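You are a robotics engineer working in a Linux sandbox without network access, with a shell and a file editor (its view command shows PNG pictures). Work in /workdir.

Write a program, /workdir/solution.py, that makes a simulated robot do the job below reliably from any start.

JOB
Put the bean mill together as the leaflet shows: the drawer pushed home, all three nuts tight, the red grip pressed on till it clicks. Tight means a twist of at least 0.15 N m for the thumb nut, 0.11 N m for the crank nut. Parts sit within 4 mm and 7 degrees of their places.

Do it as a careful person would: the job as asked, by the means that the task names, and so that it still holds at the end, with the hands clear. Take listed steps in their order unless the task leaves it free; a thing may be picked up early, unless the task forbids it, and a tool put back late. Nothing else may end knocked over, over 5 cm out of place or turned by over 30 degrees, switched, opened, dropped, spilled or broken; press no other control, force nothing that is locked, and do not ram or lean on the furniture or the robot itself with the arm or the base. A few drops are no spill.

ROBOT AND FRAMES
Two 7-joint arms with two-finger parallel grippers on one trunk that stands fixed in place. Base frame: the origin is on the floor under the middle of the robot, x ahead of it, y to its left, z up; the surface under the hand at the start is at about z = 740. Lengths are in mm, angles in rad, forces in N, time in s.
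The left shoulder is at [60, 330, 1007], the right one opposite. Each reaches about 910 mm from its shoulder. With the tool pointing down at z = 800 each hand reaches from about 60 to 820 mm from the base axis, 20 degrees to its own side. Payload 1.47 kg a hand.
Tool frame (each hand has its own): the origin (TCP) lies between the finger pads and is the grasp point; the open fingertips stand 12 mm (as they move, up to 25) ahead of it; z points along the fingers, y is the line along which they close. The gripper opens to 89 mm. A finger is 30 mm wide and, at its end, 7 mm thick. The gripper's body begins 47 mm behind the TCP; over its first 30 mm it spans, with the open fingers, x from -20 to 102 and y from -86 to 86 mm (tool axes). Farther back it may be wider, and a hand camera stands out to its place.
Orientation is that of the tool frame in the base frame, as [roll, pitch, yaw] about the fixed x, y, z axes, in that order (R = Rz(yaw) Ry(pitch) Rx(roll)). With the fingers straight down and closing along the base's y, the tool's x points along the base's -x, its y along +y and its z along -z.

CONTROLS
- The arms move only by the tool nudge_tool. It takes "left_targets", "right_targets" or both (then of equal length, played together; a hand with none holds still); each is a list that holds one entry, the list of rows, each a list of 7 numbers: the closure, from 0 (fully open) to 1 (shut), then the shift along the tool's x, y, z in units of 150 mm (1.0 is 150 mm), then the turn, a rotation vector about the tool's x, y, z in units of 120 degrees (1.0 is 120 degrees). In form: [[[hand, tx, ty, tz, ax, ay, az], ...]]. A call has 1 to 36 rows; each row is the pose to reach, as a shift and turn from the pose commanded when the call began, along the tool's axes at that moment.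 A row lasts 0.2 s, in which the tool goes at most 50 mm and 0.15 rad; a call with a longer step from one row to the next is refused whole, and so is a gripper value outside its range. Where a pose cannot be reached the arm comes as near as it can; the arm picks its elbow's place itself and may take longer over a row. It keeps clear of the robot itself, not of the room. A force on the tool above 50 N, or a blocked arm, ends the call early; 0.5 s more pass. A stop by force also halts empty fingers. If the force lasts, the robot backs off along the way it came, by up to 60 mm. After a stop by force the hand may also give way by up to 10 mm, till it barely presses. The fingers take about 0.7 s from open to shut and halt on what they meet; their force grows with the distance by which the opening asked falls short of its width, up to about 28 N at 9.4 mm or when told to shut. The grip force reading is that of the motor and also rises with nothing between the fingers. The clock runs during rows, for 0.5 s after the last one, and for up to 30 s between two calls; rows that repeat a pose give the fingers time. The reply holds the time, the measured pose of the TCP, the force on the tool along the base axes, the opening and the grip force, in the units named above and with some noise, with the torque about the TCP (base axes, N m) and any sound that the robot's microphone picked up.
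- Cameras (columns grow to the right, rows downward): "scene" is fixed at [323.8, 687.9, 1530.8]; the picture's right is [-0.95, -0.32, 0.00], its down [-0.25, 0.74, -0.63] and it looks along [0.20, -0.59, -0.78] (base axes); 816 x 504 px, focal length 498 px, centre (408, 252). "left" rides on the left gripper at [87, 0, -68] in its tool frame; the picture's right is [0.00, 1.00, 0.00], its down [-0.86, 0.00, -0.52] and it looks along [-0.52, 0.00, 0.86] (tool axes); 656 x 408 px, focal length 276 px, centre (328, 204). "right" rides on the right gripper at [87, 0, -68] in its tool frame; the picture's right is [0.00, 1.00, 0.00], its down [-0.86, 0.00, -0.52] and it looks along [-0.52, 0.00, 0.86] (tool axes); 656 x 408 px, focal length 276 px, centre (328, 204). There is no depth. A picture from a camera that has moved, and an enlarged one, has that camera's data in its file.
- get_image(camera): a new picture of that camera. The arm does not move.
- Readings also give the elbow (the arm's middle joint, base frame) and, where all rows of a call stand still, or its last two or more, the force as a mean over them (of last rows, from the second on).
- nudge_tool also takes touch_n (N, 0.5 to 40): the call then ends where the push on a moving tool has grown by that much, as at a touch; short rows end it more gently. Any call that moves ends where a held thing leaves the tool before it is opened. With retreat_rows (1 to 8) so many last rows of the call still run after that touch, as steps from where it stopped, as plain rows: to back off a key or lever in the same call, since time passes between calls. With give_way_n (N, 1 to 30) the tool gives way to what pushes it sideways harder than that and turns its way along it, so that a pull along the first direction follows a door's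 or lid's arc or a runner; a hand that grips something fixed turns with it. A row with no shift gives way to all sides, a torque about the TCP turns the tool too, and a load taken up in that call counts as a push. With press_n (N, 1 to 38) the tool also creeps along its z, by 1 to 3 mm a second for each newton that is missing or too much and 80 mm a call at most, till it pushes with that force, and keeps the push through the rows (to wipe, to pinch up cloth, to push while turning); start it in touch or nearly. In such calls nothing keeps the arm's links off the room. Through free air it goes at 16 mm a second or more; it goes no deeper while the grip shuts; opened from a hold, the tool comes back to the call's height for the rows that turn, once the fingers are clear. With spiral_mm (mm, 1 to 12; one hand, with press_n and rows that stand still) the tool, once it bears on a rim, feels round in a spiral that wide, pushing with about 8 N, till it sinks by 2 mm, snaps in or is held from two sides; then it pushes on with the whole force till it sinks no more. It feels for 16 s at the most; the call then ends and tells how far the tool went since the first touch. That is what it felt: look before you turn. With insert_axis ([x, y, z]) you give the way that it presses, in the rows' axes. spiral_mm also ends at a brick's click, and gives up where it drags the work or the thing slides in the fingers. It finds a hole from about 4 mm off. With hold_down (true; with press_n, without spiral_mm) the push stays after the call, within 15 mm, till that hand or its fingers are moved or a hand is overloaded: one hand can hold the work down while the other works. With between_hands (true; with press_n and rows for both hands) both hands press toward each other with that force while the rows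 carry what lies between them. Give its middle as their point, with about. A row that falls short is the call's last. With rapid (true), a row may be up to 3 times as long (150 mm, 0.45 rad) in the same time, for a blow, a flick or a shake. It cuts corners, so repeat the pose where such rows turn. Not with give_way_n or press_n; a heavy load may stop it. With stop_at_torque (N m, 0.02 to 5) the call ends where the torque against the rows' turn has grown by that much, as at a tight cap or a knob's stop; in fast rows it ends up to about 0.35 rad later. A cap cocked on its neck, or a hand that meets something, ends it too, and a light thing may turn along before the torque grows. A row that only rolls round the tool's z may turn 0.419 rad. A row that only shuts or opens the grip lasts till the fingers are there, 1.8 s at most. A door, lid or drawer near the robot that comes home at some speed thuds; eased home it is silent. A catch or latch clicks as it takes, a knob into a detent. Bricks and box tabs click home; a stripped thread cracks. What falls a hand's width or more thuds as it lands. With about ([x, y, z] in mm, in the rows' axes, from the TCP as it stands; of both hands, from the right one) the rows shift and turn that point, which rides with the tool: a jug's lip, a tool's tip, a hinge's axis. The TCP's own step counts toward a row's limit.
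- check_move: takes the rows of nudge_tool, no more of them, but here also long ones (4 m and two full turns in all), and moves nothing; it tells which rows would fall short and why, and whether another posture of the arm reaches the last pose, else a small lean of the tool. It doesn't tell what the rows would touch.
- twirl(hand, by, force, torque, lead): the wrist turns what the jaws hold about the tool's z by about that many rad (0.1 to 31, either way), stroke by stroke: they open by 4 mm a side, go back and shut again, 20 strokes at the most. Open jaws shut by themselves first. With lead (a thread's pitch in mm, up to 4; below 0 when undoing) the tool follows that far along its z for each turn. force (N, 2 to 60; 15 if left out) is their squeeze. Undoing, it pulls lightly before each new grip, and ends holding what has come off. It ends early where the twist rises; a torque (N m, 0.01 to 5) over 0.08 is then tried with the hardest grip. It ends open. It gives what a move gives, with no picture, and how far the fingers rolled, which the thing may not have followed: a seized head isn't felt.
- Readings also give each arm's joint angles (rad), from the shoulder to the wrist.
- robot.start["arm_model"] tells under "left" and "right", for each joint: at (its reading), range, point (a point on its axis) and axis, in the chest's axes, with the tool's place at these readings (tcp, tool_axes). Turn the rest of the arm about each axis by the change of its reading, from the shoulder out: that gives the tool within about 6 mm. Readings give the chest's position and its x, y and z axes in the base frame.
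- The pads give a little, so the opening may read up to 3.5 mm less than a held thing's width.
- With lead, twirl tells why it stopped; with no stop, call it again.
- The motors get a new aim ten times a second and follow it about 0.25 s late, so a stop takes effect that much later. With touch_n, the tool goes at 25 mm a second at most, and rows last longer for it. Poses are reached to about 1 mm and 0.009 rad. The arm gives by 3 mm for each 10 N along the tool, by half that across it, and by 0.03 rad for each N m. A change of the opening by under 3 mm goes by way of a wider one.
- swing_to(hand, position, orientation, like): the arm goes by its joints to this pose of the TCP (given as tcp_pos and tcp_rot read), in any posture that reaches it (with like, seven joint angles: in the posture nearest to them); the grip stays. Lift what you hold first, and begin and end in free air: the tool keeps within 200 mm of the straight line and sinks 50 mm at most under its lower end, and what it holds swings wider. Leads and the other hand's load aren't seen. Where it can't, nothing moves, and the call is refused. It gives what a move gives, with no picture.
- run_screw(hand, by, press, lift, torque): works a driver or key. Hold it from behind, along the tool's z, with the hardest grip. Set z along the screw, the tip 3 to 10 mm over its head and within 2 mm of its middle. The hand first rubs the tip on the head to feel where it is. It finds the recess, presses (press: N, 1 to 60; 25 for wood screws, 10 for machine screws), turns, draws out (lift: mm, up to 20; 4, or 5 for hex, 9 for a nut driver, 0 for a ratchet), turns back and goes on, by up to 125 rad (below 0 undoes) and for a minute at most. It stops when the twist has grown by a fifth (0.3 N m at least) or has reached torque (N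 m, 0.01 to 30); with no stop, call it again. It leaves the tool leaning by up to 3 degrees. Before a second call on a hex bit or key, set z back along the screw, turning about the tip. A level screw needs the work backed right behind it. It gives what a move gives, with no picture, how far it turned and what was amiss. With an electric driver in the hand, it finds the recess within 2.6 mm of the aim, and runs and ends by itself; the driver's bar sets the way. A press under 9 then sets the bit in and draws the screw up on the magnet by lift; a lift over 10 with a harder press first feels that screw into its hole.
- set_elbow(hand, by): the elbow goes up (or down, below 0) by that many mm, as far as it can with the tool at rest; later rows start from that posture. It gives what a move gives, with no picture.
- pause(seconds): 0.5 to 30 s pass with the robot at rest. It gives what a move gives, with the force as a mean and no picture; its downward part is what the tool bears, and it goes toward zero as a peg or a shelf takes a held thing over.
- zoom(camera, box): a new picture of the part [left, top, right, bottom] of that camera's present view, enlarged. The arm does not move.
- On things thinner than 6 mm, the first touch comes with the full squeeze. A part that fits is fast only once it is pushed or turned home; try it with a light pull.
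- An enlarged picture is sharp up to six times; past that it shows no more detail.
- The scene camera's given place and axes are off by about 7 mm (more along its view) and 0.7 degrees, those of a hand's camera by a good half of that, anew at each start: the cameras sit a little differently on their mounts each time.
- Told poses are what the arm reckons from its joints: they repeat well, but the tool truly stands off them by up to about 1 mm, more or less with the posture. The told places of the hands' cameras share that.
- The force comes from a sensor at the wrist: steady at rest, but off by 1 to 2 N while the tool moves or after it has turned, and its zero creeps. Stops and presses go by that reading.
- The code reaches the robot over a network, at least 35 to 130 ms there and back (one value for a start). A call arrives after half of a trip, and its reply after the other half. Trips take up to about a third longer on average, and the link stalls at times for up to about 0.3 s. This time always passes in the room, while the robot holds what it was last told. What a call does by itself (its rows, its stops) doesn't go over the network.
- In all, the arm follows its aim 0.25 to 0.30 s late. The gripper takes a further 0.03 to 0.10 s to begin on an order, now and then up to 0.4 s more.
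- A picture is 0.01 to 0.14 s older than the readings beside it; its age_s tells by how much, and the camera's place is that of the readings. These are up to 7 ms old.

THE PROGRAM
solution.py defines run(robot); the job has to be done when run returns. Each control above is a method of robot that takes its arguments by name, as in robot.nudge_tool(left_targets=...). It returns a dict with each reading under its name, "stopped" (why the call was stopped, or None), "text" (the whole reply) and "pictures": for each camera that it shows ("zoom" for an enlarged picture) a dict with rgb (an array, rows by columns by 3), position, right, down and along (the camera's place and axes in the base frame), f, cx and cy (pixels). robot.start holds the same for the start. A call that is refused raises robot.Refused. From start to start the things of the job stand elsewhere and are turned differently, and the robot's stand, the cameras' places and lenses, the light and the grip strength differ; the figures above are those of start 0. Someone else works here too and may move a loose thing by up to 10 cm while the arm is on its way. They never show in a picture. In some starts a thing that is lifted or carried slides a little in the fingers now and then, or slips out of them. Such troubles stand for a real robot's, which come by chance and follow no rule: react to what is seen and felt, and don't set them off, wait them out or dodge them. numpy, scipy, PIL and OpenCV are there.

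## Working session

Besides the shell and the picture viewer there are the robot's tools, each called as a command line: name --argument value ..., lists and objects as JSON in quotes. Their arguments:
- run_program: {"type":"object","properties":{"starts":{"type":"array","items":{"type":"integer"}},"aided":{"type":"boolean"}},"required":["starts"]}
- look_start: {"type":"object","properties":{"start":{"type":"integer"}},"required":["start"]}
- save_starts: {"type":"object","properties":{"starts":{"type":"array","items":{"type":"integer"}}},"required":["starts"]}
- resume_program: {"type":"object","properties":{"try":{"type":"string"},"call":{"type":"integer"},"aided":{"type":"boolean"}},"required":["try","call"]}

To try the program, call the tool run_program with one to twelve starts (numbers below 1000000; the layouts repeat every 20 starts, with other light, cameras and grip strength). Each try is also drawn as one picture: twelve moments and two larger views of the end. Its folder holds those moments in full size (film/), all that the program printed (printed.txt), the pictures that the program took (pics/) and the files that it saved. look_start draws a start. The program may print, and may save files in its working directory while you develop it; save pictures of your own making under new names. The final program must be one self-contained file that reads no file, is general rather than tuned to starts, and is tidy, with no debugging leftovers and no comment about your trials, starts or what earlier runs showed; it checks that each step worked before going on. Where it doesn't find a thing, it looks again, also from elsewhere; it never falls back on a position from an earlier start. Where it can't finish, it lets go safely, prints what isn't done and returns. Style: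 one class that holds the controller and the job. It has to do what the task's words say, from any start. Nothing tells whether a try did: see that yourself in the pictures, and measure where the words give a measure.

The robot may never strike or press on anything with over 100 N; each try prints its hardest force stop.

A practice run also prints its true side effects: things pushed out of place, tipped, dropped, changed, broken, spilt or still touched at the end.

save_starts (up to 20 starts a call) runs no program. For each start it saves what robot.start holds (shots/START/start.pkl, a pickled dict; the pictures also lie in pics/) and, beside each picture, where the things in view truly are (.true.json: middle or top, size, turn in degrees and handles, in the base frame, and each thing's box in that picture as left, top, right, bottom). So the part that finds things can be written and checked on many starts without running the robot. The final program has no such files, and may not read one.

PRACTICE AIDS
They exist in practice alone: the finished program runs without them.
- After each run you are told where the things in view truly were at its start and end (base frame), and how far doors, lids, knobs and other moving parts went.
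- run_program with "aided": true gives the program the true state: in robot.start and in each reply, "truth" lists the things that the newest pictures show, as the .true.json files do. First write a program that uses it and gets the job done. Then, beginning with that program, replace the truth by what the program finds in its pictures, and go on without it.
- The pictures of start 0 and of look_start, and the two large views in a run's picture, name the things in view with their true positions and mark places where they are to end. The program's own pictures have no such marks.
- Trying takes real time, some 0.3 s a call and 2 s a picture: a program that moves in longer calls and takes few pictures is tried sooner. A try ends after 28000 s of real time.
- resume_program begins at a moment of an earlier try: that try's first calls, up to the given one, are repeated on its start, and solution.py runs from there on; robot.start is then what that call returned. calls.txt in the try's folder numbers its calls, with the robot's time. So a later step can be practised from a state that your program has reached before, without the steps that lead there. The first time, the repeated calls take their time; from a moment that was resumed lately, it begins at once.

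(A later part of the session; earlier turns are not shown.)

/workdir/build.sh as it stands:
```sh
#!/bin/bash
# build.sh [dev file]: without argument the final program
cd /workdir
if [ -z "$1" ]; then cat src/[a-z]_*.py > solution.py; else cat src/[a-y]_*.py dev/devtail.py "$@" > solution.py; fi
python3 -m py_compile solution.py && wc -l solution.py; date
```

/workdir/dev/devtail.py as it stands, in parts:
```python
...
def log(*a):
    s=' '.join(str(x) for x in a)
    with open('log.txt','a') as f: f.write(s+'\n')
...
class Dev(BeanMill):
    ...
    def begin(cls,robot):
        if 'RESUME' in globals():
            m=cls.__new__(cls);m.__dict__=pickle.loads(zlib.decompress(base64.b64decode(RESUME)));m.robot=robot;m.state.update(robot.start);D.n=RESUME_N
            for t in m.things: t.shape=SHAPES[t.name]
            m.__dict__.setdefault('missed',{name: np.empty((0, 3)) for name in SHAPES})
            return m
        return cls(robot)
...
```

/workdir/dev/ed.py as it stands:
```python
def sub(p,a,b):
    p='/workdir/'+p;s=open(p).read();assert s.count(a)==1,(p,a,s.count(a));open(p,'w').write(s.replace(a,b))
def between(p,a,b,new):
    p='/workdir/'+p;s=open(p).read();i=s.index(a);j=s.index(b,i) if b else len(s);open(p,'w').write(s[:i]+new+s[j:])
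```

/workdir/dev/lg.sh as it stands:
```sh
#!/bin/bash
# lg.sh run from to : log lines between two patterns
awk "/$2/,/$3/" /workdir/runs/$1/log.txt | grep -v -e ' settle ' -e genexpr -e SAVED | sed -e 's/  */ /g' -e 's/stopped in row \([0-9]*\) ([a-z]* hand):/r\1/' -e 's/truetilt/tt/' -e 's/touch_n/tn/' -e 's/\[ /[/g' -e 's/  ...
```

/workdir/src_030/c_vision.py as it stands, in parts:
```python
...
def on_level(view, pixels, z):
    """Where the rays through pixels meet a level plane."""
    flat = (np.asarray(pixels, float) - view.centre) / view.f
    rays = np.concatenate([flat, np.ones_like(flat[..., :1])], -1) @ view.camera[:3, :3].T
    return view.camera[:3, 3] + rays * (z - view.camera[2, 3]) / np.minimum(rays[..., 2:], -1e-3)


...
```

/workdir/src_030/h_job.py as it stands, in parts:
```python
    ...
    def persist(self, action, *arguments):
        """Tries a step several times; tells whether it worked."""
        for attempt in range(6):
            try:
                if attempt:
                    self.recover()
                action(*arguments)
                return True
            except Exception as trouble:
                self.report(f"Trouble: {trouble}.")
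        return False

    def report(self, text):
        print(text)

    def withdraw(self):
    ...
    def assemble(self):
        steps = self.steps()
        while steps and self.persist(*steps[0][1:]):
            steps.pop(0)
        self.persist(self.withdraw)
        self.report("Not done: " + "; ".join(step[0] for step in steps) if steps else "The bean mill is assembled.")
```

```bash
cd /workdir && cat src/c_vision.py; dev/lg.sh 030_start103 'STEP 20' 'THE END' 200 | tail -60
```

```text
# ------------------------------------------------------------------------------------- pictures

def make_view(picture, correction=np.eye(4)):
    """A picture with its camera's pose, as brightness and two boosted colour channels."""
    camera = np.eye(4)
    axes = np.stack([picture["right"], picture["down"], picture["along"]], 1)
    camera[:3, :3], camera[:3, 3] = Rotation.from_matrix(axes).as_matrix(), picture["position"]
    logs = np.log(picture["rgb"].astype(np.float32) + 12)
    channels = logs @ np.array([[1 / 3, 1, 0.5], [1 / 3, -1, 0.5], [1 / 3, 0, -1]], np.float32)
    return SimpleNamespace(camera=camera @ correction, f=picture["f"], channels=channels, fields={}, covers=[],
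                           centre=np.array([picture["cx"], picture["cy"]]) - 0.5,
                           size=np.array(channels.shape[1::-1]), free=np.ones(channels.shape[:2], np.uint8))


def project(view, points):
    local = (np.asarray(points, float) - view.camera[:3, 3]) @ view.camera[:3, :3]
    return view.centre + view.f * local[..., :2] / np.maximum(local[..., 2:], 1)


def on_level(view, pixels, z):
    """Where the rays through pixels meet a level plane."""
    flat = (np.asarray(pixels, float) - view.centre) / view.f
    rays = np.concatenate([flat, np.ones_like(flat[..., :1])], -1) @ view.camera[:3, :3].T
    return view.camera[:3, 3] + rays * (z - view.camera[2, 3]) / np.minimum(rays[..., 2:], -1e-3)


def in_frame(view, pixels, border=2):
    return ((pixels >= border) & (pixels < view.size - 1 - border)).all(-1)


def pixels_per_mm(view, point):
    return view.f / max((point - view.camera[:3, 3]) @ view.camera[:3, 2], 30)


def sample(image, pixels):
    """Interpolated values of an image at a 2D array of pixels."""
    return cv2.remap(image, pixels.astype(np.float32), None, cv2.INTER_LINEAR)


def edge_field(view, blur=0.0):
    """Thin edges as vectors at twice the angle of their normal; all clear edges count about alike."""
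    blur = round(2 * blur) / 2
    if 0 not in view.fields:
        smooth = np.dstack([cv2.GaussianBlur(view.channels[..., :1], (0, 0), 1.0),
                            cv2.GaussianBlur(view.channels[..., 1:], (0, 0), 1.5)])
        dx, dy = (cv2.Scharr(smooth, -1, i, 1 - i) / 32 for i in (1, 0))
        field = np.dstack([(dx * dx - dy * dy).sum(2), 2 * (dx * dy).sum(2)])
        power = length(field) + 1e-12
        floor = 12 * np.median(power) + 1e-5
        peak = cv2.dilate(power, np.ones((5, 5), np.uint8))
        weight = (power / peak) ** 2 * peak / (peak + floor) * (0.6 + 0.4 * peak / (peak + 1e-3))
        view.fields[0] = (field * (weight / power)[..., None]).astype(np.float32)
    if blur not in view.fields:
        view.fields[blur] = cv2.GaussianBlur(view.fields[0], (0, 0), blur) * float(np.hypot(1, blur / 0.8))
    return view.fields[blur]


def projected_edges(view, pose, points, tangents):
    """Pixels of edge points, their normals, and those normals at twice their angle."""
    pixels = project(view, carry(pose, points))
    tx, ty = unit(project(view, carry(pose, points + 0.1 * tangents)) - pixels).T
    return pixels, np.c_[-ty, tx], np.c_[ty * ty - tx * tx, -2 * tx * ty]


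def edge_profiles(view, pose, edges, offsets):
    """Strength of like-directed picture edges at offsets (pixels) across each edge point."""
    pixels, normals, doubled = projected_edges(view, pose, *edges)
    spots = pixels[:, None] + offsets[:, None] * normals[:, None]
    sideways = normals[:, None, ::-1] * (1.5, -1.5)
    field = sum(sample(edge_field(view), spots + k * sideways) for k in (-1, 0, 1)) / 3
    return np.maximum(2 * (field * doubled[:, None]).sum(2) - length(field), 0), pixels, normals


def sighted(form, pose, views):
    """Each view that shows enough of a shape, with the edges that it shows."""
    result = []
    for view in views:
        others = [cover for cover in view.covers if cover.shape is not form]
        points, tangents = visible_edges(form, pose, view.camera[:3, 3], others)
        inside = in_frame(view, project(view, carry(pose, points)))
        if inside.sum() >= 8:
            result.append((view, (points[inside], tangents[inside])))
    return result


def agreement(form, pose, views, tolerance=0.45, doubt=5):
    """How well the pictures show a shape's edges at a pose, from 0 to 1."""
    strengths = [np.zeros(doubt)]
    for view, edges in sighted(form, pose, views):
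        reach = max(1.0, tolerance * pixels_per_mm(view, carry(pose, form.middle)))
        strengths.append(edge_profiles(view, pose, edges, np.linspace(-reach, reach, 15))[0].max(1))
    return float(np.concatenate(strengths).mean())


def fit(form, guess, views, freedom, reach=2.0, frame=None):
    """Draws a shape's edges onto those in the pictures and returns its pose.

    The freedom is the expected error of the guess: three shifts along the axes of a frame, and three turns about them.
    """
    frame = at(*guess[:3, 3]) if frame is None else frame
    pose, moved = guess, np.zeros(6)
    for number, width in enumerate(np.geomspace(reach, 0.25, 9)):
        if number % 4 == 0:
            shown = sighted(form, pose, views)
        system, pull = np.eye(6), -moved
        for view, edges in shown:
            scale = pixels_per_mm(view, carry(pose, form.middle))
            spread = max(width * scale, 1.2)
            offsets = np.linspace(-2.5 * spread, 2.5 * spread, int(6 * spread) | 1)
            strength, pixels, normals = edge_profiles(view, pose, edges, offsets)
            odds = strength ** 2 * np.exp(-0.5 * (offsets / spread) ** 2)
            miss = odds @ offsets / (odds.sum(1) + 1e-9) / scale
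            steps = [moved_in(frame, pose, step) for step in np.diag(freedom) * 0.01]
            slopes = np.stack([((project(view, carry(step, edges[0])) - pixels) * normals).sum(1)
                               for step in steps], 1) / (0.01 * scale)
            weighted = slopes.T * odds.max(1) / (spread / scale + 0.3) ** 2
            system, pull = system + weighted @ slopes, pull + weighted @ miss
        change = np.linalg.solve(system, pull)
        moved = moved + change
        pose = moved_in(frame, pose, freedom * change)
    return pose


def search(form, poses, shifts, views, blur):
    """The best match among some poses, each tried at many shifts."""
    scores = np.zeros((len(poses), len(shifts)))
    for row, pose in enumerate(poses):
        middle = carry(pose, form.middle)
        for view, (points, tangents) in sighted(form, pose, views):
            skip = len(points) // max(160, 60000 // len(shifts)) + 1
            pixels, _, doubled = projected_edges(view, pose, points[::skip], tangents[::skip])
            slide = project(view, middle + shifts) - project(view, middle)
            field = edge_field(view, blur * pixels_per_mm(view, middle))
            values = sample(field, slide.astype(np.float32)[:, None] + pixels.astype(np.float32))
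            scores[row] += skip * values.reshape(len(shifts), -1) @ doubled.astype(np.float32).ravel()
    row, column = np.unravel_index(scores.argmax(), scores.shape)
    return nudged(poses[row], shifts[column])


def best_of(found):
    """The entry with the highest score among some of the form (score, pose)."""
    return max(found, key=lambda entry: entry[0])


def in_fingers(form, guess, view, tool):
    """Score and pose of a held shape that may have slid and turned between the fingers."""
    pads = tool @ at(z=18) @ turn(y=np.arctan2(*guess[:3, 2] @ tool[:3, (0, 2)]))
    ray = unit(carry(guess, form.middle) - view.camera[:3, 3])
    shifts = disc(11, 0.6)
    shifts = shifts[np.abs(shifts[:, 0]) < 1.5] @ view.camera[:3, :3].T
    angles = np.linspace(-0.45, 0.45, 2 * int(0.375 * form.radius) + 1)
    turns = [(pads, (0, 1, 0)), (pads, (0.3, 0, 0)), (guess, (0, 0, 1))][:3 if form.symmetry else 2]

    def refined(pose):
        pose = fit(form, pose, [view], (2, 0.3, 2, 0.01, 0.03, 0.02), 0.8, pads)
        shift, spin = difference(guess, pose)
        return agreement(form, pose, [view], 0.3) - 0.004 * length(shift) - 0.1 * length(spin), pose

    found = [refined(guess)]
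    for frame, axis in turns * 2:
        best = best_of(found)[1]
        for start in (best, guess, nudged(best, -4 * ray), nudged(best, 4 * ray)):
            poses = [moved_in(frame, start, np.r_[0, 0, 0, axis] * angle) for angle in angles]
            found.append(refined(search(form, poses, shifts, [view], 0.5)))
    return best_of(found)


def merit(form, pose, views, tolerance):
    """How likely it is that a shape is at a pose: enough of its edges must show, and its colours."""
    return agreement(form, pose, views, tolerance, len(form.points) // 3) - off_colour(form, pose, views)


def pin_down(form, guess, views, floor):
    """Score and pose of a shape near a guess and above a floor, at any slant.

    It is likeliest to lie as guessed, to be upright and to rest on the floor.
    """
    def scored(pose, bonus):
        gap = carry(pose, form.cloud)[:, 2].min() - floor
        odd = 0.03 * max(-3 - gap, 0) + 0.006 * np.clip(abs(gap) - 2, 0, 6) - 0.02 * pose[2, 2]
        return merit(form, pose, views, 0.6) + bonus - odd, pose

    chance, found = np.random.default_rng(0), [scored(fit(form, guess, views, (2, 2, 0.5, 0, 0, 0.05), 1.5), 0.025)]
    for blurs in ((1.0, 0.6), (3.0, 2.0, 2.0, 1.4, 1.0, 0.6)):
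        pose = guess
        for blur in blurs:
            middle = at(*carry(pose, form.middle))
            spins = np.c_[np.zeros((50, 3)), chance.normal(size=(50, 3)) * np.linspace(0, 0.12 * blur, 50)[:, None]]
            shifts = np.vstack([disc(3 * blur, blur) + (0, 0, 2 * blur * level) for level in range(-3, 4)])
            pose = search(form, [moved_in(middle, pose, spin) for spin in spins], shifts, views, 0.6 * blur)
        found.append(scored(fit(form, pose, views, (2, 2, 2, 0.1, 0.1, 0.1), 1.5, at(*carry(pose, form.middle))), 0))
    return best_of(found)


def yaws(form, step, attitude=UPRIGHT):
    """Turns about the vertical that move no point of a shape farther than the step from one to the next."""
    period = form.symmetry if abs(attitude[2, 2]) > 0.9 else 2 * PI
    count = int(period * length(carry(attitude, form.points - form.middle)[:, :2]).max() / step) + 1
    return wrapped(np.arange(count) / count, 1) * period


def scan(form, poses, spots, views, blur):
    """For each spot, the best score of a shape's upper edges there, and which of the poses gives it."""
    scores, weights = np.zeros((2, len(poses), len(spots)), np.float32)
    crowns = [visible_edges(form, pose, np.array([0, 0, 400.0])) for pose in poses]
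    for view in views:
        near = np.flatnonzero(in_frame(view, project(view, spots), -form.radius / 2))
        field = np.dstack([edge_field(view, 1.5 * blur) * view.free[..., None], view.free])
        for batch in np.array_split(near, len(near) // 4000 + 1) if len(near) else ():
            centres = ((spots[batch] - view.camera[:3, 3]) @ view.camera[:3, :3]).astype(np.float32)
            for row, (pose, crown) in enumerate(zip(poses, crowns)):
                points, tangents = (edge[np.linspace(0, len(edge) - 1, 40).astype(int)] for edge in crown)
                doubled = projected_edges(view, nudged(pose, spots[batch].mean(0)), points, tangents)[2]
                arms = (carry(pose, points) @ view.camera[:3, :3]).astype(np.float32)
                x, y, z = (centres[:, None, k] + arms[:, k] for k in range(3))
                u, v = (float(view.f) * w / z + float(c) for w, c in zip((x, y), view.centre))
                values = cv2.remap(field, u, v, cv2.INTER_NEAREST).reshape(len(batch), -1)
                scores[row, batch] += values @ np.c_[doubled, np.zeros(40)].astype(np.float32).ravel()
                weights[row, batch] += values[:, 2::3].sum(1)
    scores /= weights + 30
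    return scores.max(0), scores.argmax(0)


def off_colour(form, pose, views):
    """How much the colours at a pose differ from the shape's own, each in the view where it comes nearest."""
    rings = np.vstack([arc(radius, 0)[::4] for radius in (form.radius + 12, form.radius + 50, 130)])
    total = 0.0
    for colour, points, weight in form.patches:
        misses = [0.4]
        for view in views:
            own = project(view, carry(pose, points[::len(points) // 150 + 1]))
            around = project(view, rings + carry(pose, form.middle))
            if in_frame(view, own).mean() > 0.5 and in_frame(view, around).mean() > 0.1:
                own, around = (np.median(sample(view.channels, pixels[None, in_frame(view, pixels)])[0], axis=0)
                               for pixels in (own, around))
                misses.append(length((own - around - TINTS[colour]) * (0.3, 1, 1)))
        total += max(weight * min(misses) - 0.08, 0)
    return total


def blank(thing, view, wholly):
    """Wipes a known thing, or just its edges, out of a view, so that nothing else is taken for it."""
    form = thing.shape
    pose = thing.pose if wholly else fit(form, thing.pose, [view], (1.5, 1.5, 0, 0, 0, 0))
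    for solid in form.solids if wholly else ():
        hull = cv2.convexHull(project(view, carry(pose, surface(solid, 8))).astype(np.int32))
        cv2.fillConvexPoly(view.free, hull, 0)
        cv2.polylines(view.free, [hull], True, 0, 9)
    for _, (points, tangents) in sighted(form, pose, [view]):
        strokes = np.stack([project(view, carry(pose, points + k * form.step * tangents)) for k in (-0.5, 0.5)], 1)
        thickness = int(3 + 2.5 * min(pixels_per_mm(view, pose[:3, 3]), 5))
        cv2.polylines(view.free, list(strokes.astype(np.int32)), False, 0, thickness)
    view.fields = {0: edge_field(view) * view.free[..., None]}
    view.covers = [cover for cover in view.covers if cover is not thing] + [thing]


def sightings(form, views, spots, blur, attitude=UPRIGHT, count=12):
    """Likely poses of a shape that rests on one of many spots: (score, pose), the best first."""
    slim = form.radius > 45 or abs(attitude[2, 2]) < 0.9
    poses = [at(yaw=angle) @ resting(form, attitude) for angle in yaws(form, 3.5 * blur if slim else 12, attitude)]
    turns = np.linspace(-2, 2, 5) * blur / form.radius if slim else yaws(form, 4)
    scores, choices = scan(form, poses, spots, views, blur)
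    found, top = [(0, np.eye(4))], scores.max()
    for _ in range(count):
        best = scores.argmax()
        if scores[best] < 0.4 * top:
            break
        scores[length(spots - spots[best]) < 8 + 3 * blur] = -1
        guess = at(*spots[best]) @ poses[choices[best]]
        near = [view for view in views if in_frame(view, project(view, carry(guess, form.points))).mean() > 0.2]
        flips = [moved_in(at(*pivot), guess, (0, 0, 0, 0, 0, PI)) for pivot in (guess[:3, 3], spots[best]) if slim]
        for start in (guess, *flips):
            guesses = [moved_in(at(*spots[best]), start, (0, 0, 0, 0, 0, angle)) for angle in turns]
            for group in filter(None, ([view for view in near if view.hand == hand] for hand in HANDS)):
                pose = search(form, guesses, disc(3 * blur, blur / 2), group, blur / 2)
                pose = fit(form, pose, group, (3, 3, 0, 0, 0, 0.03), blur / 2)
                score = agreement(form, pose, group, blur / 2, len(form.points) // (6 if form.radius < 200 else 2))
                found.append((score - off_colour(form, pose, near), pose))
    return sorted(found, key=lambda entry: -entry[0])


def disc(radius, step):
    """Level shifts on a grid, out to a radius."""
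    ticks = np.arange(-int(radius / step), int(radius / step) + 1) * step
    grid = np.stack(np.meshgrid(ticks, ticks, [0.0]), -1).reshape(-1, 3)
    return grid[length(grid) <= radius]


 fit stand in measure_stand pics [120] ok 0.44 moved [-0.1 0.6 0.] [0. 0. 0.1] -> [563.4 112.2 739.4] yaw -89.4 lean 0.0
 fit crank in measure_crank pics [121] ok 0.38 moved [-0.9 0.2 -0.1] [0. 0. 133.9] -> [563. 112.6 910.7] yaw 29.0 lean 0.0
 #370 t1198 travel l [562.9 113.2 996.2] w35.6 F[-0.1 0.1 0.4] J[0.1 0.3 0.3 1.6 -0.1 1.2 -0.1] e1278 
 fit stand in measure_stand pics [122] ok 0.46 moved [-0. 0. 0.] [0. 0. 0.] -> [563.4 112.2 739.4] yaw -89.4 lean 0.0
 fit crank nut in screw pics [123] ok 0.38 moved [0.2 0.2 0.] [0. 0. 0.] -> [563.7 113.3 921.1] yaw -89.4 lean 0.0
 #373 t1201 screw l [564. 113.6 950.7] w35.6 F[-0.6 0.1 0.1] tn=6 
 #375 t1210 screw l [567.2 113.5 951.6] w34.8 F[0.1 -0.5 -0.4] T[0.06 0.04 -0.01] by=2.07 lead=1 torque=0.18 fingers rolled: 2.059 | strokes: 2
 #376 t1212 screw l [566.4 114.1 996.4] w34.8 F[-0.2 -0.6 -0.4] 
 #377 t1213 unwind l [567.4 113.7 996.7] w34.8 F[0.1 -0.5 -0.1] J[-0. 0.3 0.5 1.6 -0.1 1.3 -1.5] e1274 
 fit stand in measure_stand pics [124] ok 0.50 moved [2.2 1.2 0.] [0. 0. -0.4] -> [565.6 113.4 739.4] yaw -89.8 lean 0.0
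 fit crank nut in measure_height pics [125] ok 0.37 moved [0.3 -0.2 -1.4] [0. 0. 0.] -> [565.9 113.2 921.8] yaw -89.8 lean 0.0
 #380 t1219 travel l [565. 112.8 1011.7] w88.9 F[-0.5 0.1 -0.1] J[0.1 0.3 0.3 1.6 -0.1 1.3 -0.1] e1277 
 fit stand in measure_stand pics [126] ok 0.43 moved [-2.3 -1.2 0.] [0. 0. 0.3] -> [563.3 112.2 739.4] yaw -89.5 lean 0.0
 fit crank in measure_crank pics [127] ok 0.43 moved [1.1 -0. 0.] [-0. -0. -116.7] -> [564. 112.6 910.7] yaw -87.8 lean 0.0
 plan grip 0.2s right cost 0.8 tilt 0.00 goal [566.4 34.3 916.4] yaw 32.2 lean 0.0
 #383 t1227 travel l [350. 440.1 1081.8] w88.9 F[0.2 0.5 -0.1] J[-0.2 -0.6 -0.1 2.2 -0.1 1.5 -0.3] e1281 
 #384 t1231 travel r [432.9 -243.6 828.6] w39.2 F[0.2 0.1 -0.2] J[0.3 -0. -0.1 2.5 -0. 0.7 -0.] e1302 
 fit grip in measure_part pics [128] ok 0.61 moved [0.7 2.4 0.] [0. 0. 0.] -> [433.6 -240.7 740.] yaw 0.0 lean 0.0
 #386 t1232 close_on r [433.6 -241.4 804.6] w39.2 F[0.2 0.4 -0.3] 
 #387 t1234 close_on r [433.4 -240. 777.2] w39.2 F[-0.1 -0.1 0.] tn=6 
 #388 t1236 open_to r [433.4 -240. 777.3] w0.0 F[0. -0.1 0.] 
!! Trouble: the fingers did not close on the grip. 
 #389 t1237 open_to r [433.4 -240. 777.3] w9.9 F[-0.1 -0.2 0.1] 
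 #390 t1238 free_hands r [434. -240.3 811.4] w9.9 F[0.2 0.1 -0.1] 
 #391 t1242 travel r [412.9 -350.1 1084.9] w88.9 F[-0.1 0.2 -0.1] J[0.2 -0.7 -0.2 2.4 -0.1 1.1 0.1] e1264 
 #393 t1244 travel r [412.8 -239.9 1085.7] w88.9 F[-0.1 -0.2 0.] J[0.2 -0.6 0. 2.4 -0.1 1.1 0.3] e1273 
 #395 t1247 travel r [413.8 -130.2 1085.1] w88.9 F[-0.2 -0.2 0.] J[0.3 -0.5 0.3 2.2 -0. 1.1 0.5] e1290 
 fit grip in look_around pics [129, 130, 131] FAILED 0.01 moved [0. 0. 0.] [0. 0. 0.] -> [433.6 -240.7 740.] yaw 0.0 lean 0.0
 forget grip
 #397 t1253 travel r [497.3 -141.1 1084.7] w88.9 F[-0.4 -0.1 0.] J[0.2 -0.2 0.2 2. -0.1 1. 0.5] e1304 
 #399 t1256 travel r [496.6 -251. 1085.1] w88.9 F[-0.2 0. 0.1] J[0.2 -0.4 0. 2.2 -0.1 1. 0.2] e1299 
 #401 t1258 travel r [496.9 -361. 1085.2] w88.9 F[-0.1 -0.2 0.1] J[0.1 -0.4 -0.1 2.2 -0. 1. -0.] e1297 
 examine grip pics..134 guess [517.9 -251.2 740.] yaw -0.0 lean 0.0 -> 0.54 [516.5 -251.4 740.1] yaw 0.0 lean 0.0
 found grip [516.5 -251.4 740.] yaw 0.0 lean 0.0
 #403 t1276 travel r [350.6 -440.8 1078.7] w88.9 F[-0.1 -0.1 -0.1] J[0. -0.6 -0.3 2.2 -0.2 1.5 -0.2] e1278 
 #404 t1280 travel l [563.3 111.6 1012.] w88.9 F[0. 0. 0.1] J[0.2 0.3 0.3 1.6 -0.1 1.3 -0.1] e1278 
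 fit stand in measure_stand pics [135] ok 0.48 moved [0.1 -0.2 0.] [0. 0. 0.] -> [563.4 112. 739.4] yaw -89.4 lean 0.0
 fit crank in measure_crank pics [136] ok 0.44 moved [-0.2 0.1 0.1] [0. 0. -0.] -> [564. 112.5 910.7] yaw -87.8 lean 0.0
 plan grip 0.1s right cost 0.8 tilt 0.00 goal [566.5 34.1 916.4] yaw 32.2 lean 0.0
 #407 t1288 travel l [350.7 440.6 1079.4] w88.9 F[0.1 0.3 0.2] J[-0.2 -0.6 -0.1 2.2 -0.1 1.5 -0.3] e1282 
 #408 t1293 travel r [516.3 -251.5 829.4] w38.7 F[0.1 -0.3 -0.1] J[0.2 0.2 -0.1 2.2 0. 0.7 -0.1] e1286 
 fit grip in measure_part pics [137] ok 0.63 moved [0.6 -0.8 0.] [0. 0. 0.] -> [517.1 -252.3 740.] yaw 0.0 lean 0.0
 #410 t1294 close_on r [518. -252.4 804.5] w38.7 F[0. 0.1 0.1] 
 #411 t1296 close_on r [516.8 -252.6 776.6] w38.7 F[-0.6 -0.1 0.1] tn=6 
 #412 t1297 open_to r [516.8 -252.5 777.8] w24.9 F[0. 0. 0.3] 
 #413 t1299 pick_up r [517. -252. 807.6] w24.9 F[-0.2 0. -0.2] tn=14 
 #414 t1303 travel r [520.7 -17.6 994.8] w24.9 F[0.1 0. -0.1] J[0.5 0.3 0.2 1.6 -0. 1.3 -0.2] e1274 
 fit stand in measure_stand pics [138] ok 0.70 moved [1.8 0.8 0.] [0. 0. -0.4] -> [565.2 112.8 739.4] yaw -89.8 lean 0.0
 #417 t1306 travel r [568.7 34.7 995.1] w24.9 F[0.1 0.2 -0.2] J[0.5 0.6 0.2 1.2 -0.1 1.4 -0.2] e1229 
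 fit crank in measure_crank pics [139, 140] ok 0.63 moved [-0.3 0.6 0.7] [0. 0. -0.] -> [565.5 113.9 911.4] yaw -88.2 lean 0.0
 fit grip in aim pics [141] SLID 0.63 moved [1. 0.6 -0.2] [1.5 -1.1 -0.1] -> [569.9 35.8 957.1] yaw 31.6 lean 2.0
 #420 t1308 hover r [567. 35.5 976.7] w24.9 F[0. -0.1 -0.5] 
 #424 t1316 lower r [567.8 36.4 955.5] w24.9 F[0.1 0. 1.2] tn=4 r17 TOUCH heard: snap
 #425 t1318 press_grip r [567.9 36.1 955.2] w24.9 F[0.3 -0.8 5.3] press_n=6 
 #426 t1320 open_to r [567.8 36.1 955.3] w33.7 F[-0.2 0. 0.3] 
 #427 t1321 let_go r [567. 36.8 995.3] w33.7 F[0.1 0.1 0.4] 
=== STEP 21 withdraw real 2594
 #428 t1322 free_hands r [566.8 36.4 1004.9] w33.7 F[-0.2 -0.1 -0.3] 
 #429 t1328 travel r [351.8 -440.3 1080.3] w33.7 F[-0.1 0. 0.2] J[0. -0.6 -0.3 2.2 -0.2 1.5 -0.2] e1278 
!! The bean mill is assembled. 
```

```bash
cd /workdir && cat dev/devtail.py | head -150; grep -n "report" dev/*.py | grep -v devtail | head
```

```text
# ---------------- development only
import pickle,time,zlib,base64,traceback
np.set_printoptions(suppress=True,linewidth=200,precision=2)
def show(p): return f"{p[:3,3].round(1)} yaw {np.degrees(yaw_of(p)):.1f} lean {np.degrees(lean_of(p)):.1f}"
NAMES={'mill stand':('stand',(0,10)),'meal drawer':('drawer',(0,9.5)),'bearing bush':('bush',(0,0)),'mill spindle':('spindle',(0,0)),'cone burr':('cone burr',(0,0)),'ring burr':('ring burr',(0,0)),'feed auger':('auger',(0,0)),'bean hopper':('hopper',(0,0)),'bearing bridge':('bridge',(0,0)),'mill crank':('crank',(-37,0)),'thumb nut':('thumb nut',(0,0)),'crank nut':('crank nut',(0,0)),'crank grip':('grip',(0,0)),'spindle block':('block',(-24,0))}
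def true_pose(t):
    n,o=NAMES[t['name']];return n,at(*t['centre'][:2],t['foot_top_z'][0],np.radians(t['yaw']))@at(*o)
LEAF=SHAPES['leaflet']
def things_from_truth(truth):
    T=[SimpleNamespace(name=a,shape=SHAPES[a],pose=p,fitted=False) for a,p in [true_pose(t) for t in truth if t['name'] in NAMES]]
    return T+[SimpleNamespace(name='leaflet',shape=LEAF,pose=at(*t['centre'][:2],740,np.radians(t['yaw'])),fitted=False) for t in truth if t['name']=='mill leaflet']
LOG=[];D=SimpleNamespace(n=0,pics=0,views=[],fits=[])
def log(*a):
    s=' '.join(str(x) for x in a)
    with open('log.txt','a') as f: f.write(s+'\n')
def rel(a,b):
    d,r=difference(a,b);return f"{d.round(1)} {np.degrees(r).round(1)}"
class Dev(BeanMill):
    k=0
    def call(self,control,**a):
        try: return super().call(control,**a)
        except RuntimeError as e:
            if 'refused' in str(e): log('  REFUSED',str(e)[:300])
            raise
        finally: self.note(control,a,self.state)
    def note(self,control,a,r):
        D.n+=1
        extra=[l for l in r['text'].split('\n') if not l.startswith(('left','right','chest','time_s','stopped','picture','truth')) and l.strip()]
        if control in('zoom','get_image'):
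            D.pics+=1
            if any('sound' in l or 'hear' in l for l in extra): log('  PIC',extra)
            return
        h=a.get('hand') or ('left' if 'left_targets' in a else 'right')
        opts=' '.join(f'{k}={v:.3g}' for k,v in a.items() if 'targets' not in k and k not in('hand','like','position','orientation','insert_axis','about'))
        f=sys._getframe(2)
        while f.f_code.co_name in('play','follow','shift','carry_to','call'): f=f.f_back
        log(f"  #{D.n} t{r.get('time_s',0):.0f} {f.f_code.co_name} {h[0]} {self.tool(h)[:3,3].round(1)} w{self.width(h)} F{self.force(h).round(1)}"+(f" T{np.round(self.state[h+'_wrist_torque'],2)}" if control=='twirl' else '')+(f" J{np.round(self.state[h+'_joint angles'],1)} e{self.state[h+'_elbow'][2]:.0f}" if f.f_code.co_name in('travel','unwind') else ''),opts,(r['stopped'] or '').replace('the force on the tool changed by as much as was asked','TOUCH').split('; the commanded')[0],' | '.join(extra)[:300])
    def look(self,hand,*a,**k):
        v=super().look(hand,*a,**k);v.number=D.pics;D.last=v
        D.views.append(dict(call=D.n,held=self.held[hand] and (self.held[hand].name,self.held[hand].grasp),t=self.state['time_s'],number=D.pics,hand=hand,tool=self.tool(hand),width=self.width(hand),correction=self.correction[hand],things=[(t.name,t.pose) for t in self.things],truth=self.state.get('truth'),step=self.k))
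        return v
    def refit(self,thing,views,*a,**k):
        before=thing.pose;ok=super().refit(thing,views,*a,**k);self.tell(thing,views,before,ok);return ok
    def look_at_load(self,hand):
        part=self.held[hand];before=part.pose;slid=super().look_at_load(hand);self.tell(part,[D.last],before,'SLID' if slid else 'same');return slid
    def tell(self,thing,views,before,ok):
        err=self.error(thing.name,thing.pose)
        log(f" fit {thing.name} in {sys._getframe(2).f_code.co_name} pics {[v.number for v in views]} {'ok' if ok is True else ok or 'FAILED'} {agreement(thing.shape,thing.pose,views):.2f} moved {rel(before,thing.pose)} -> {show(thing.pose)}"+err)
        D.fits.append(dict(name=thing.name,pics=[v.number for v in views],pose=thing.pose,before=before,ok=ok,held=bool(self.holder(thing)),where=sys._getframe(2).f_code.co_name))
    def add(self,name,pose): log(' found',name,show(pose));return super().add(name,pose)
    def plan(self,part,*a):
        t=time.time();plan=super().plan(part,*a)
        log(f' plan {part.name} {time.time()-t:.1f}s',plan and f'{plan.hand} cost {plan.cost:.1f} tilt {PI-lean_of(plan.grasp):.2f} goal {show(plan.goal)}');return plan
    def examine(self,name,guess):
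        s,p=super().examine(name,guess);log(f' examine {name} pics..{D.pics} guess {show(guess)} -> {s:.2f} {show(p)}'+self.error(name,p))
        D.fits.append(dict(name=name,pics=[D.pics-2,D.pics-1,D.pics],pose=p,before=guess,ok=s,held=False,where='examine'));return s,p
    def forget(self,t): log(' forget',t.name);super().forget(t)
    def calibrate(self,h,least): ok=super().calibrate(h,least);log(' calibrate',h,ok,rel(np.eye(4),self.correction[h]));return ok
    def error(self,name,pose):
        T=[t for t in self.state.get('truth') or [] if t['name'] in NAMES and NAMES[t['name']][0]==name]
        if not T: return ''
        t=min(T,key=lambda t:length(t['centre']-pose[:3,3]));q=true_pose(t)[1];form=SHAPES[name]
        mid=carry(pose,(*-np.array(NAMES[t['name']][1]),form.height/2))
        return f" ERR {(mid-t['centre']).round(1)} yaw {np.degrees(wrapped(yaw_of(pose)-yaw_of(q),form.symmetry or 1e-9)):.0f} truetilt {t['tilt']}"
    def report(self,text): log('!!',text,'' if isinstance(sys.exception(),(RuntimeError,type(None))) else traceback.format_exc());print(f"t{self.state['time_s']:.0f} k{self.k}",text[:90])
    def steps(self): return super().steps()[self.k:globals().get('STOP')]
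    def persist(self,action,*a):
        if self.k>1: self.save()
        log('=== STEP',self.k,action.__name__,*a,f'real {time.time()-T0:.0f}');ok=super().persist(action,*a);self.k+=1;return ok
    def save(self):
        d={k:v for k,v in self.__dict__.items() if k!='robot'}
        d['state']={k:v for k,v in self.state.items() if k!='pictures'}
        for v in self.lenses.values(): v.channels=v.free=None;v.fields={}
        for t in self.things: t.shape=None
        pickle.dump(d,open(f'state{D.n}.pkl','wb'))
        for t in self.things: t.shape=SHAPES[t.name]
        log('SAVED',D.n)
    @classmethod
    def begin(cls,robot):
        if 'RESUME' in globals():
            m=cls.__new__(cls);m.__dict__=pickle.loads(zlib.decompress(base64.b64decode(RESUME)));m.robot=robot;m.state.update(robot.start);D.n=RESUME_N
            for t in m.things: t.shape=SHAPES[t.name]
            m.__dict__.setdefault('missed',{name: np.empty((0, 3)) for name in SHAPES})
            return m
        return cls(robot)
import sys;T0=time.time()
def main(m): m.assemble()
def run(robot):
    m=Dev.begin(robot)
    try: main(m)
    except Exception:
        log(traceback.format_exc());print(traceback.format_exc()[-600:])
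    pickle.dump((D.views,D.fits,robot.start.get('truth')),open('log.pkl','wb'))
dev/drop.py:28:                m.report(str(e))
dev/dry.py:62:    def report(self,t): pass
dev/x42.py:23:                m.report(str(e))
```

```bash
cd /workdir && python3 - <<'E'
exec(open('/workdir/dev/ed.py').read())
sub('src/h_job.py','''                self.report(f"Trouble: {trouble}.")
        return False

    def report(self, text):
        print(text)
''','''                print(f"Trouble: {trouble}.")
        return False
''')
sub('src/h_job.py','self.report("Not done','print("Not done')
s=open('dev/devtail.py').read()
s=s.replace('''print(f"t{self.state['time_s']:.0f} k{self.k}",text[:90])''','''builtins.print(f"t{self.state['time_s']:.0f} k{self.k}",text[:90])''')
s=s.replace('import pickle,time','import builtins,pickle,time')
s=s.replace('''    m=Dev.begin(robot)
''','''    m=Dev.begin(robot);globals()['print']=lambda *a:m.report(' '.join(map(str,a)))
''').replace("log(traceback.format_exc());print(","log(traceback.format_exc());builtins.print(")
open('dev/devtail.py','w').write(s)
E
./build.sh; awk 'length>120' solution.py | wc -l
python3 - <<'E'
import ast,re,collections
src=open('/workdir/solution.py').read()
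t=ast.parse(src)
names=[n.name for n in ast.walk(t) if isinstance(n,(ast.FunctionDef,ast.ClassDef))]+[x.id for n in t.body if isinstance(n,ast.Assign) for x in ast.walk(n.targets[0]) if isinstance(x,ast.Name)]+[a.asname or a.name for n in t.body if isinstance(n,(ast.Import,ast.ImportFrom)) for a in n.names]
used=collections.Counter([n.id for n in ast.walk(t) if isinstance(n,ast.Name) and isinstance(n.ctx,ast.Load)]+[n.attr for n in ast.walk(t) if isinstance(n,ast.Attribute)])
print('unused',[n for n in names if not used[n]])
for f in ast.walk(t):
    if isinstance(f,ast.FunctionDef):
        st={n.id for n in ast.walk(f) if isinstance(n,ast.Name) and isinstance(n.ctx,ast.Store)}|{a.arg for a in f.args.args}
        ld={n.id for n in ast.walk(f) if isinstance(n,ast.Name) and isinstance(n.ctx,ast.Load)}
        if st-ld-{'_'}: print(f.name,st-ld)
E
grep -n -i -E "trial|debug|start [0-9]|earlier|todo" solution.py
```

```text
1987 solution.py
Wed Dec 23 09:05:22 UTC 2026
0
unused ['on_level', '__init__']
mask {'self'}
```

```bash
cd /workdir && grep -n "on_level" dev/*.py | head -5; python3 - <<'E'
exec(open('/workdir/dev/ed.py').read())
s=open('src/c_vision.py').read()
a=s.index('def on_level');b=s.index('def in_frame')
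open('dev/on_level.py','w').write(s[a:b])
open('src/c_vision.py','w').write(s[:a]+s[b:])
E
./build.sh; tail -30 solution.py; python3 -c "
import solution"; cp solution.py final_031.py
```

```text
1980 solution.py
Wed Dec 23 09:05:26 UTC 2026
        """Tries a step several times; tells whether it worked."""
        for attempt in range(6):
            try:
                if attempt:
                    self.recover()
                action(*arguments)
                return True
            except Exception as trouble:
                print(f"Trouble: {trouble}.")
        return False

    def withdraw(self):
        self.free_hands()
        for hand in HANDS:
            load = self.held[hand]
            if load:
                self.set_aside(load, load.pose[:2, 3])
        for hand in sorted(HANDS, key=lambda side: -self.tool(side)[2, 3]):
            self.rest(hand)

    def assemble(self):
        steps = self.steps()
        while steps and self.persist(*steps[0][1:]):
            steps.pop(0)
        self.persist(self.withdraw)
        print("Not done: " + "; ".join(step[0] for step in steps) if steps else "The bean mill is assembled.")


def run(robot):
    BeanMill(robot).assemble()
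```

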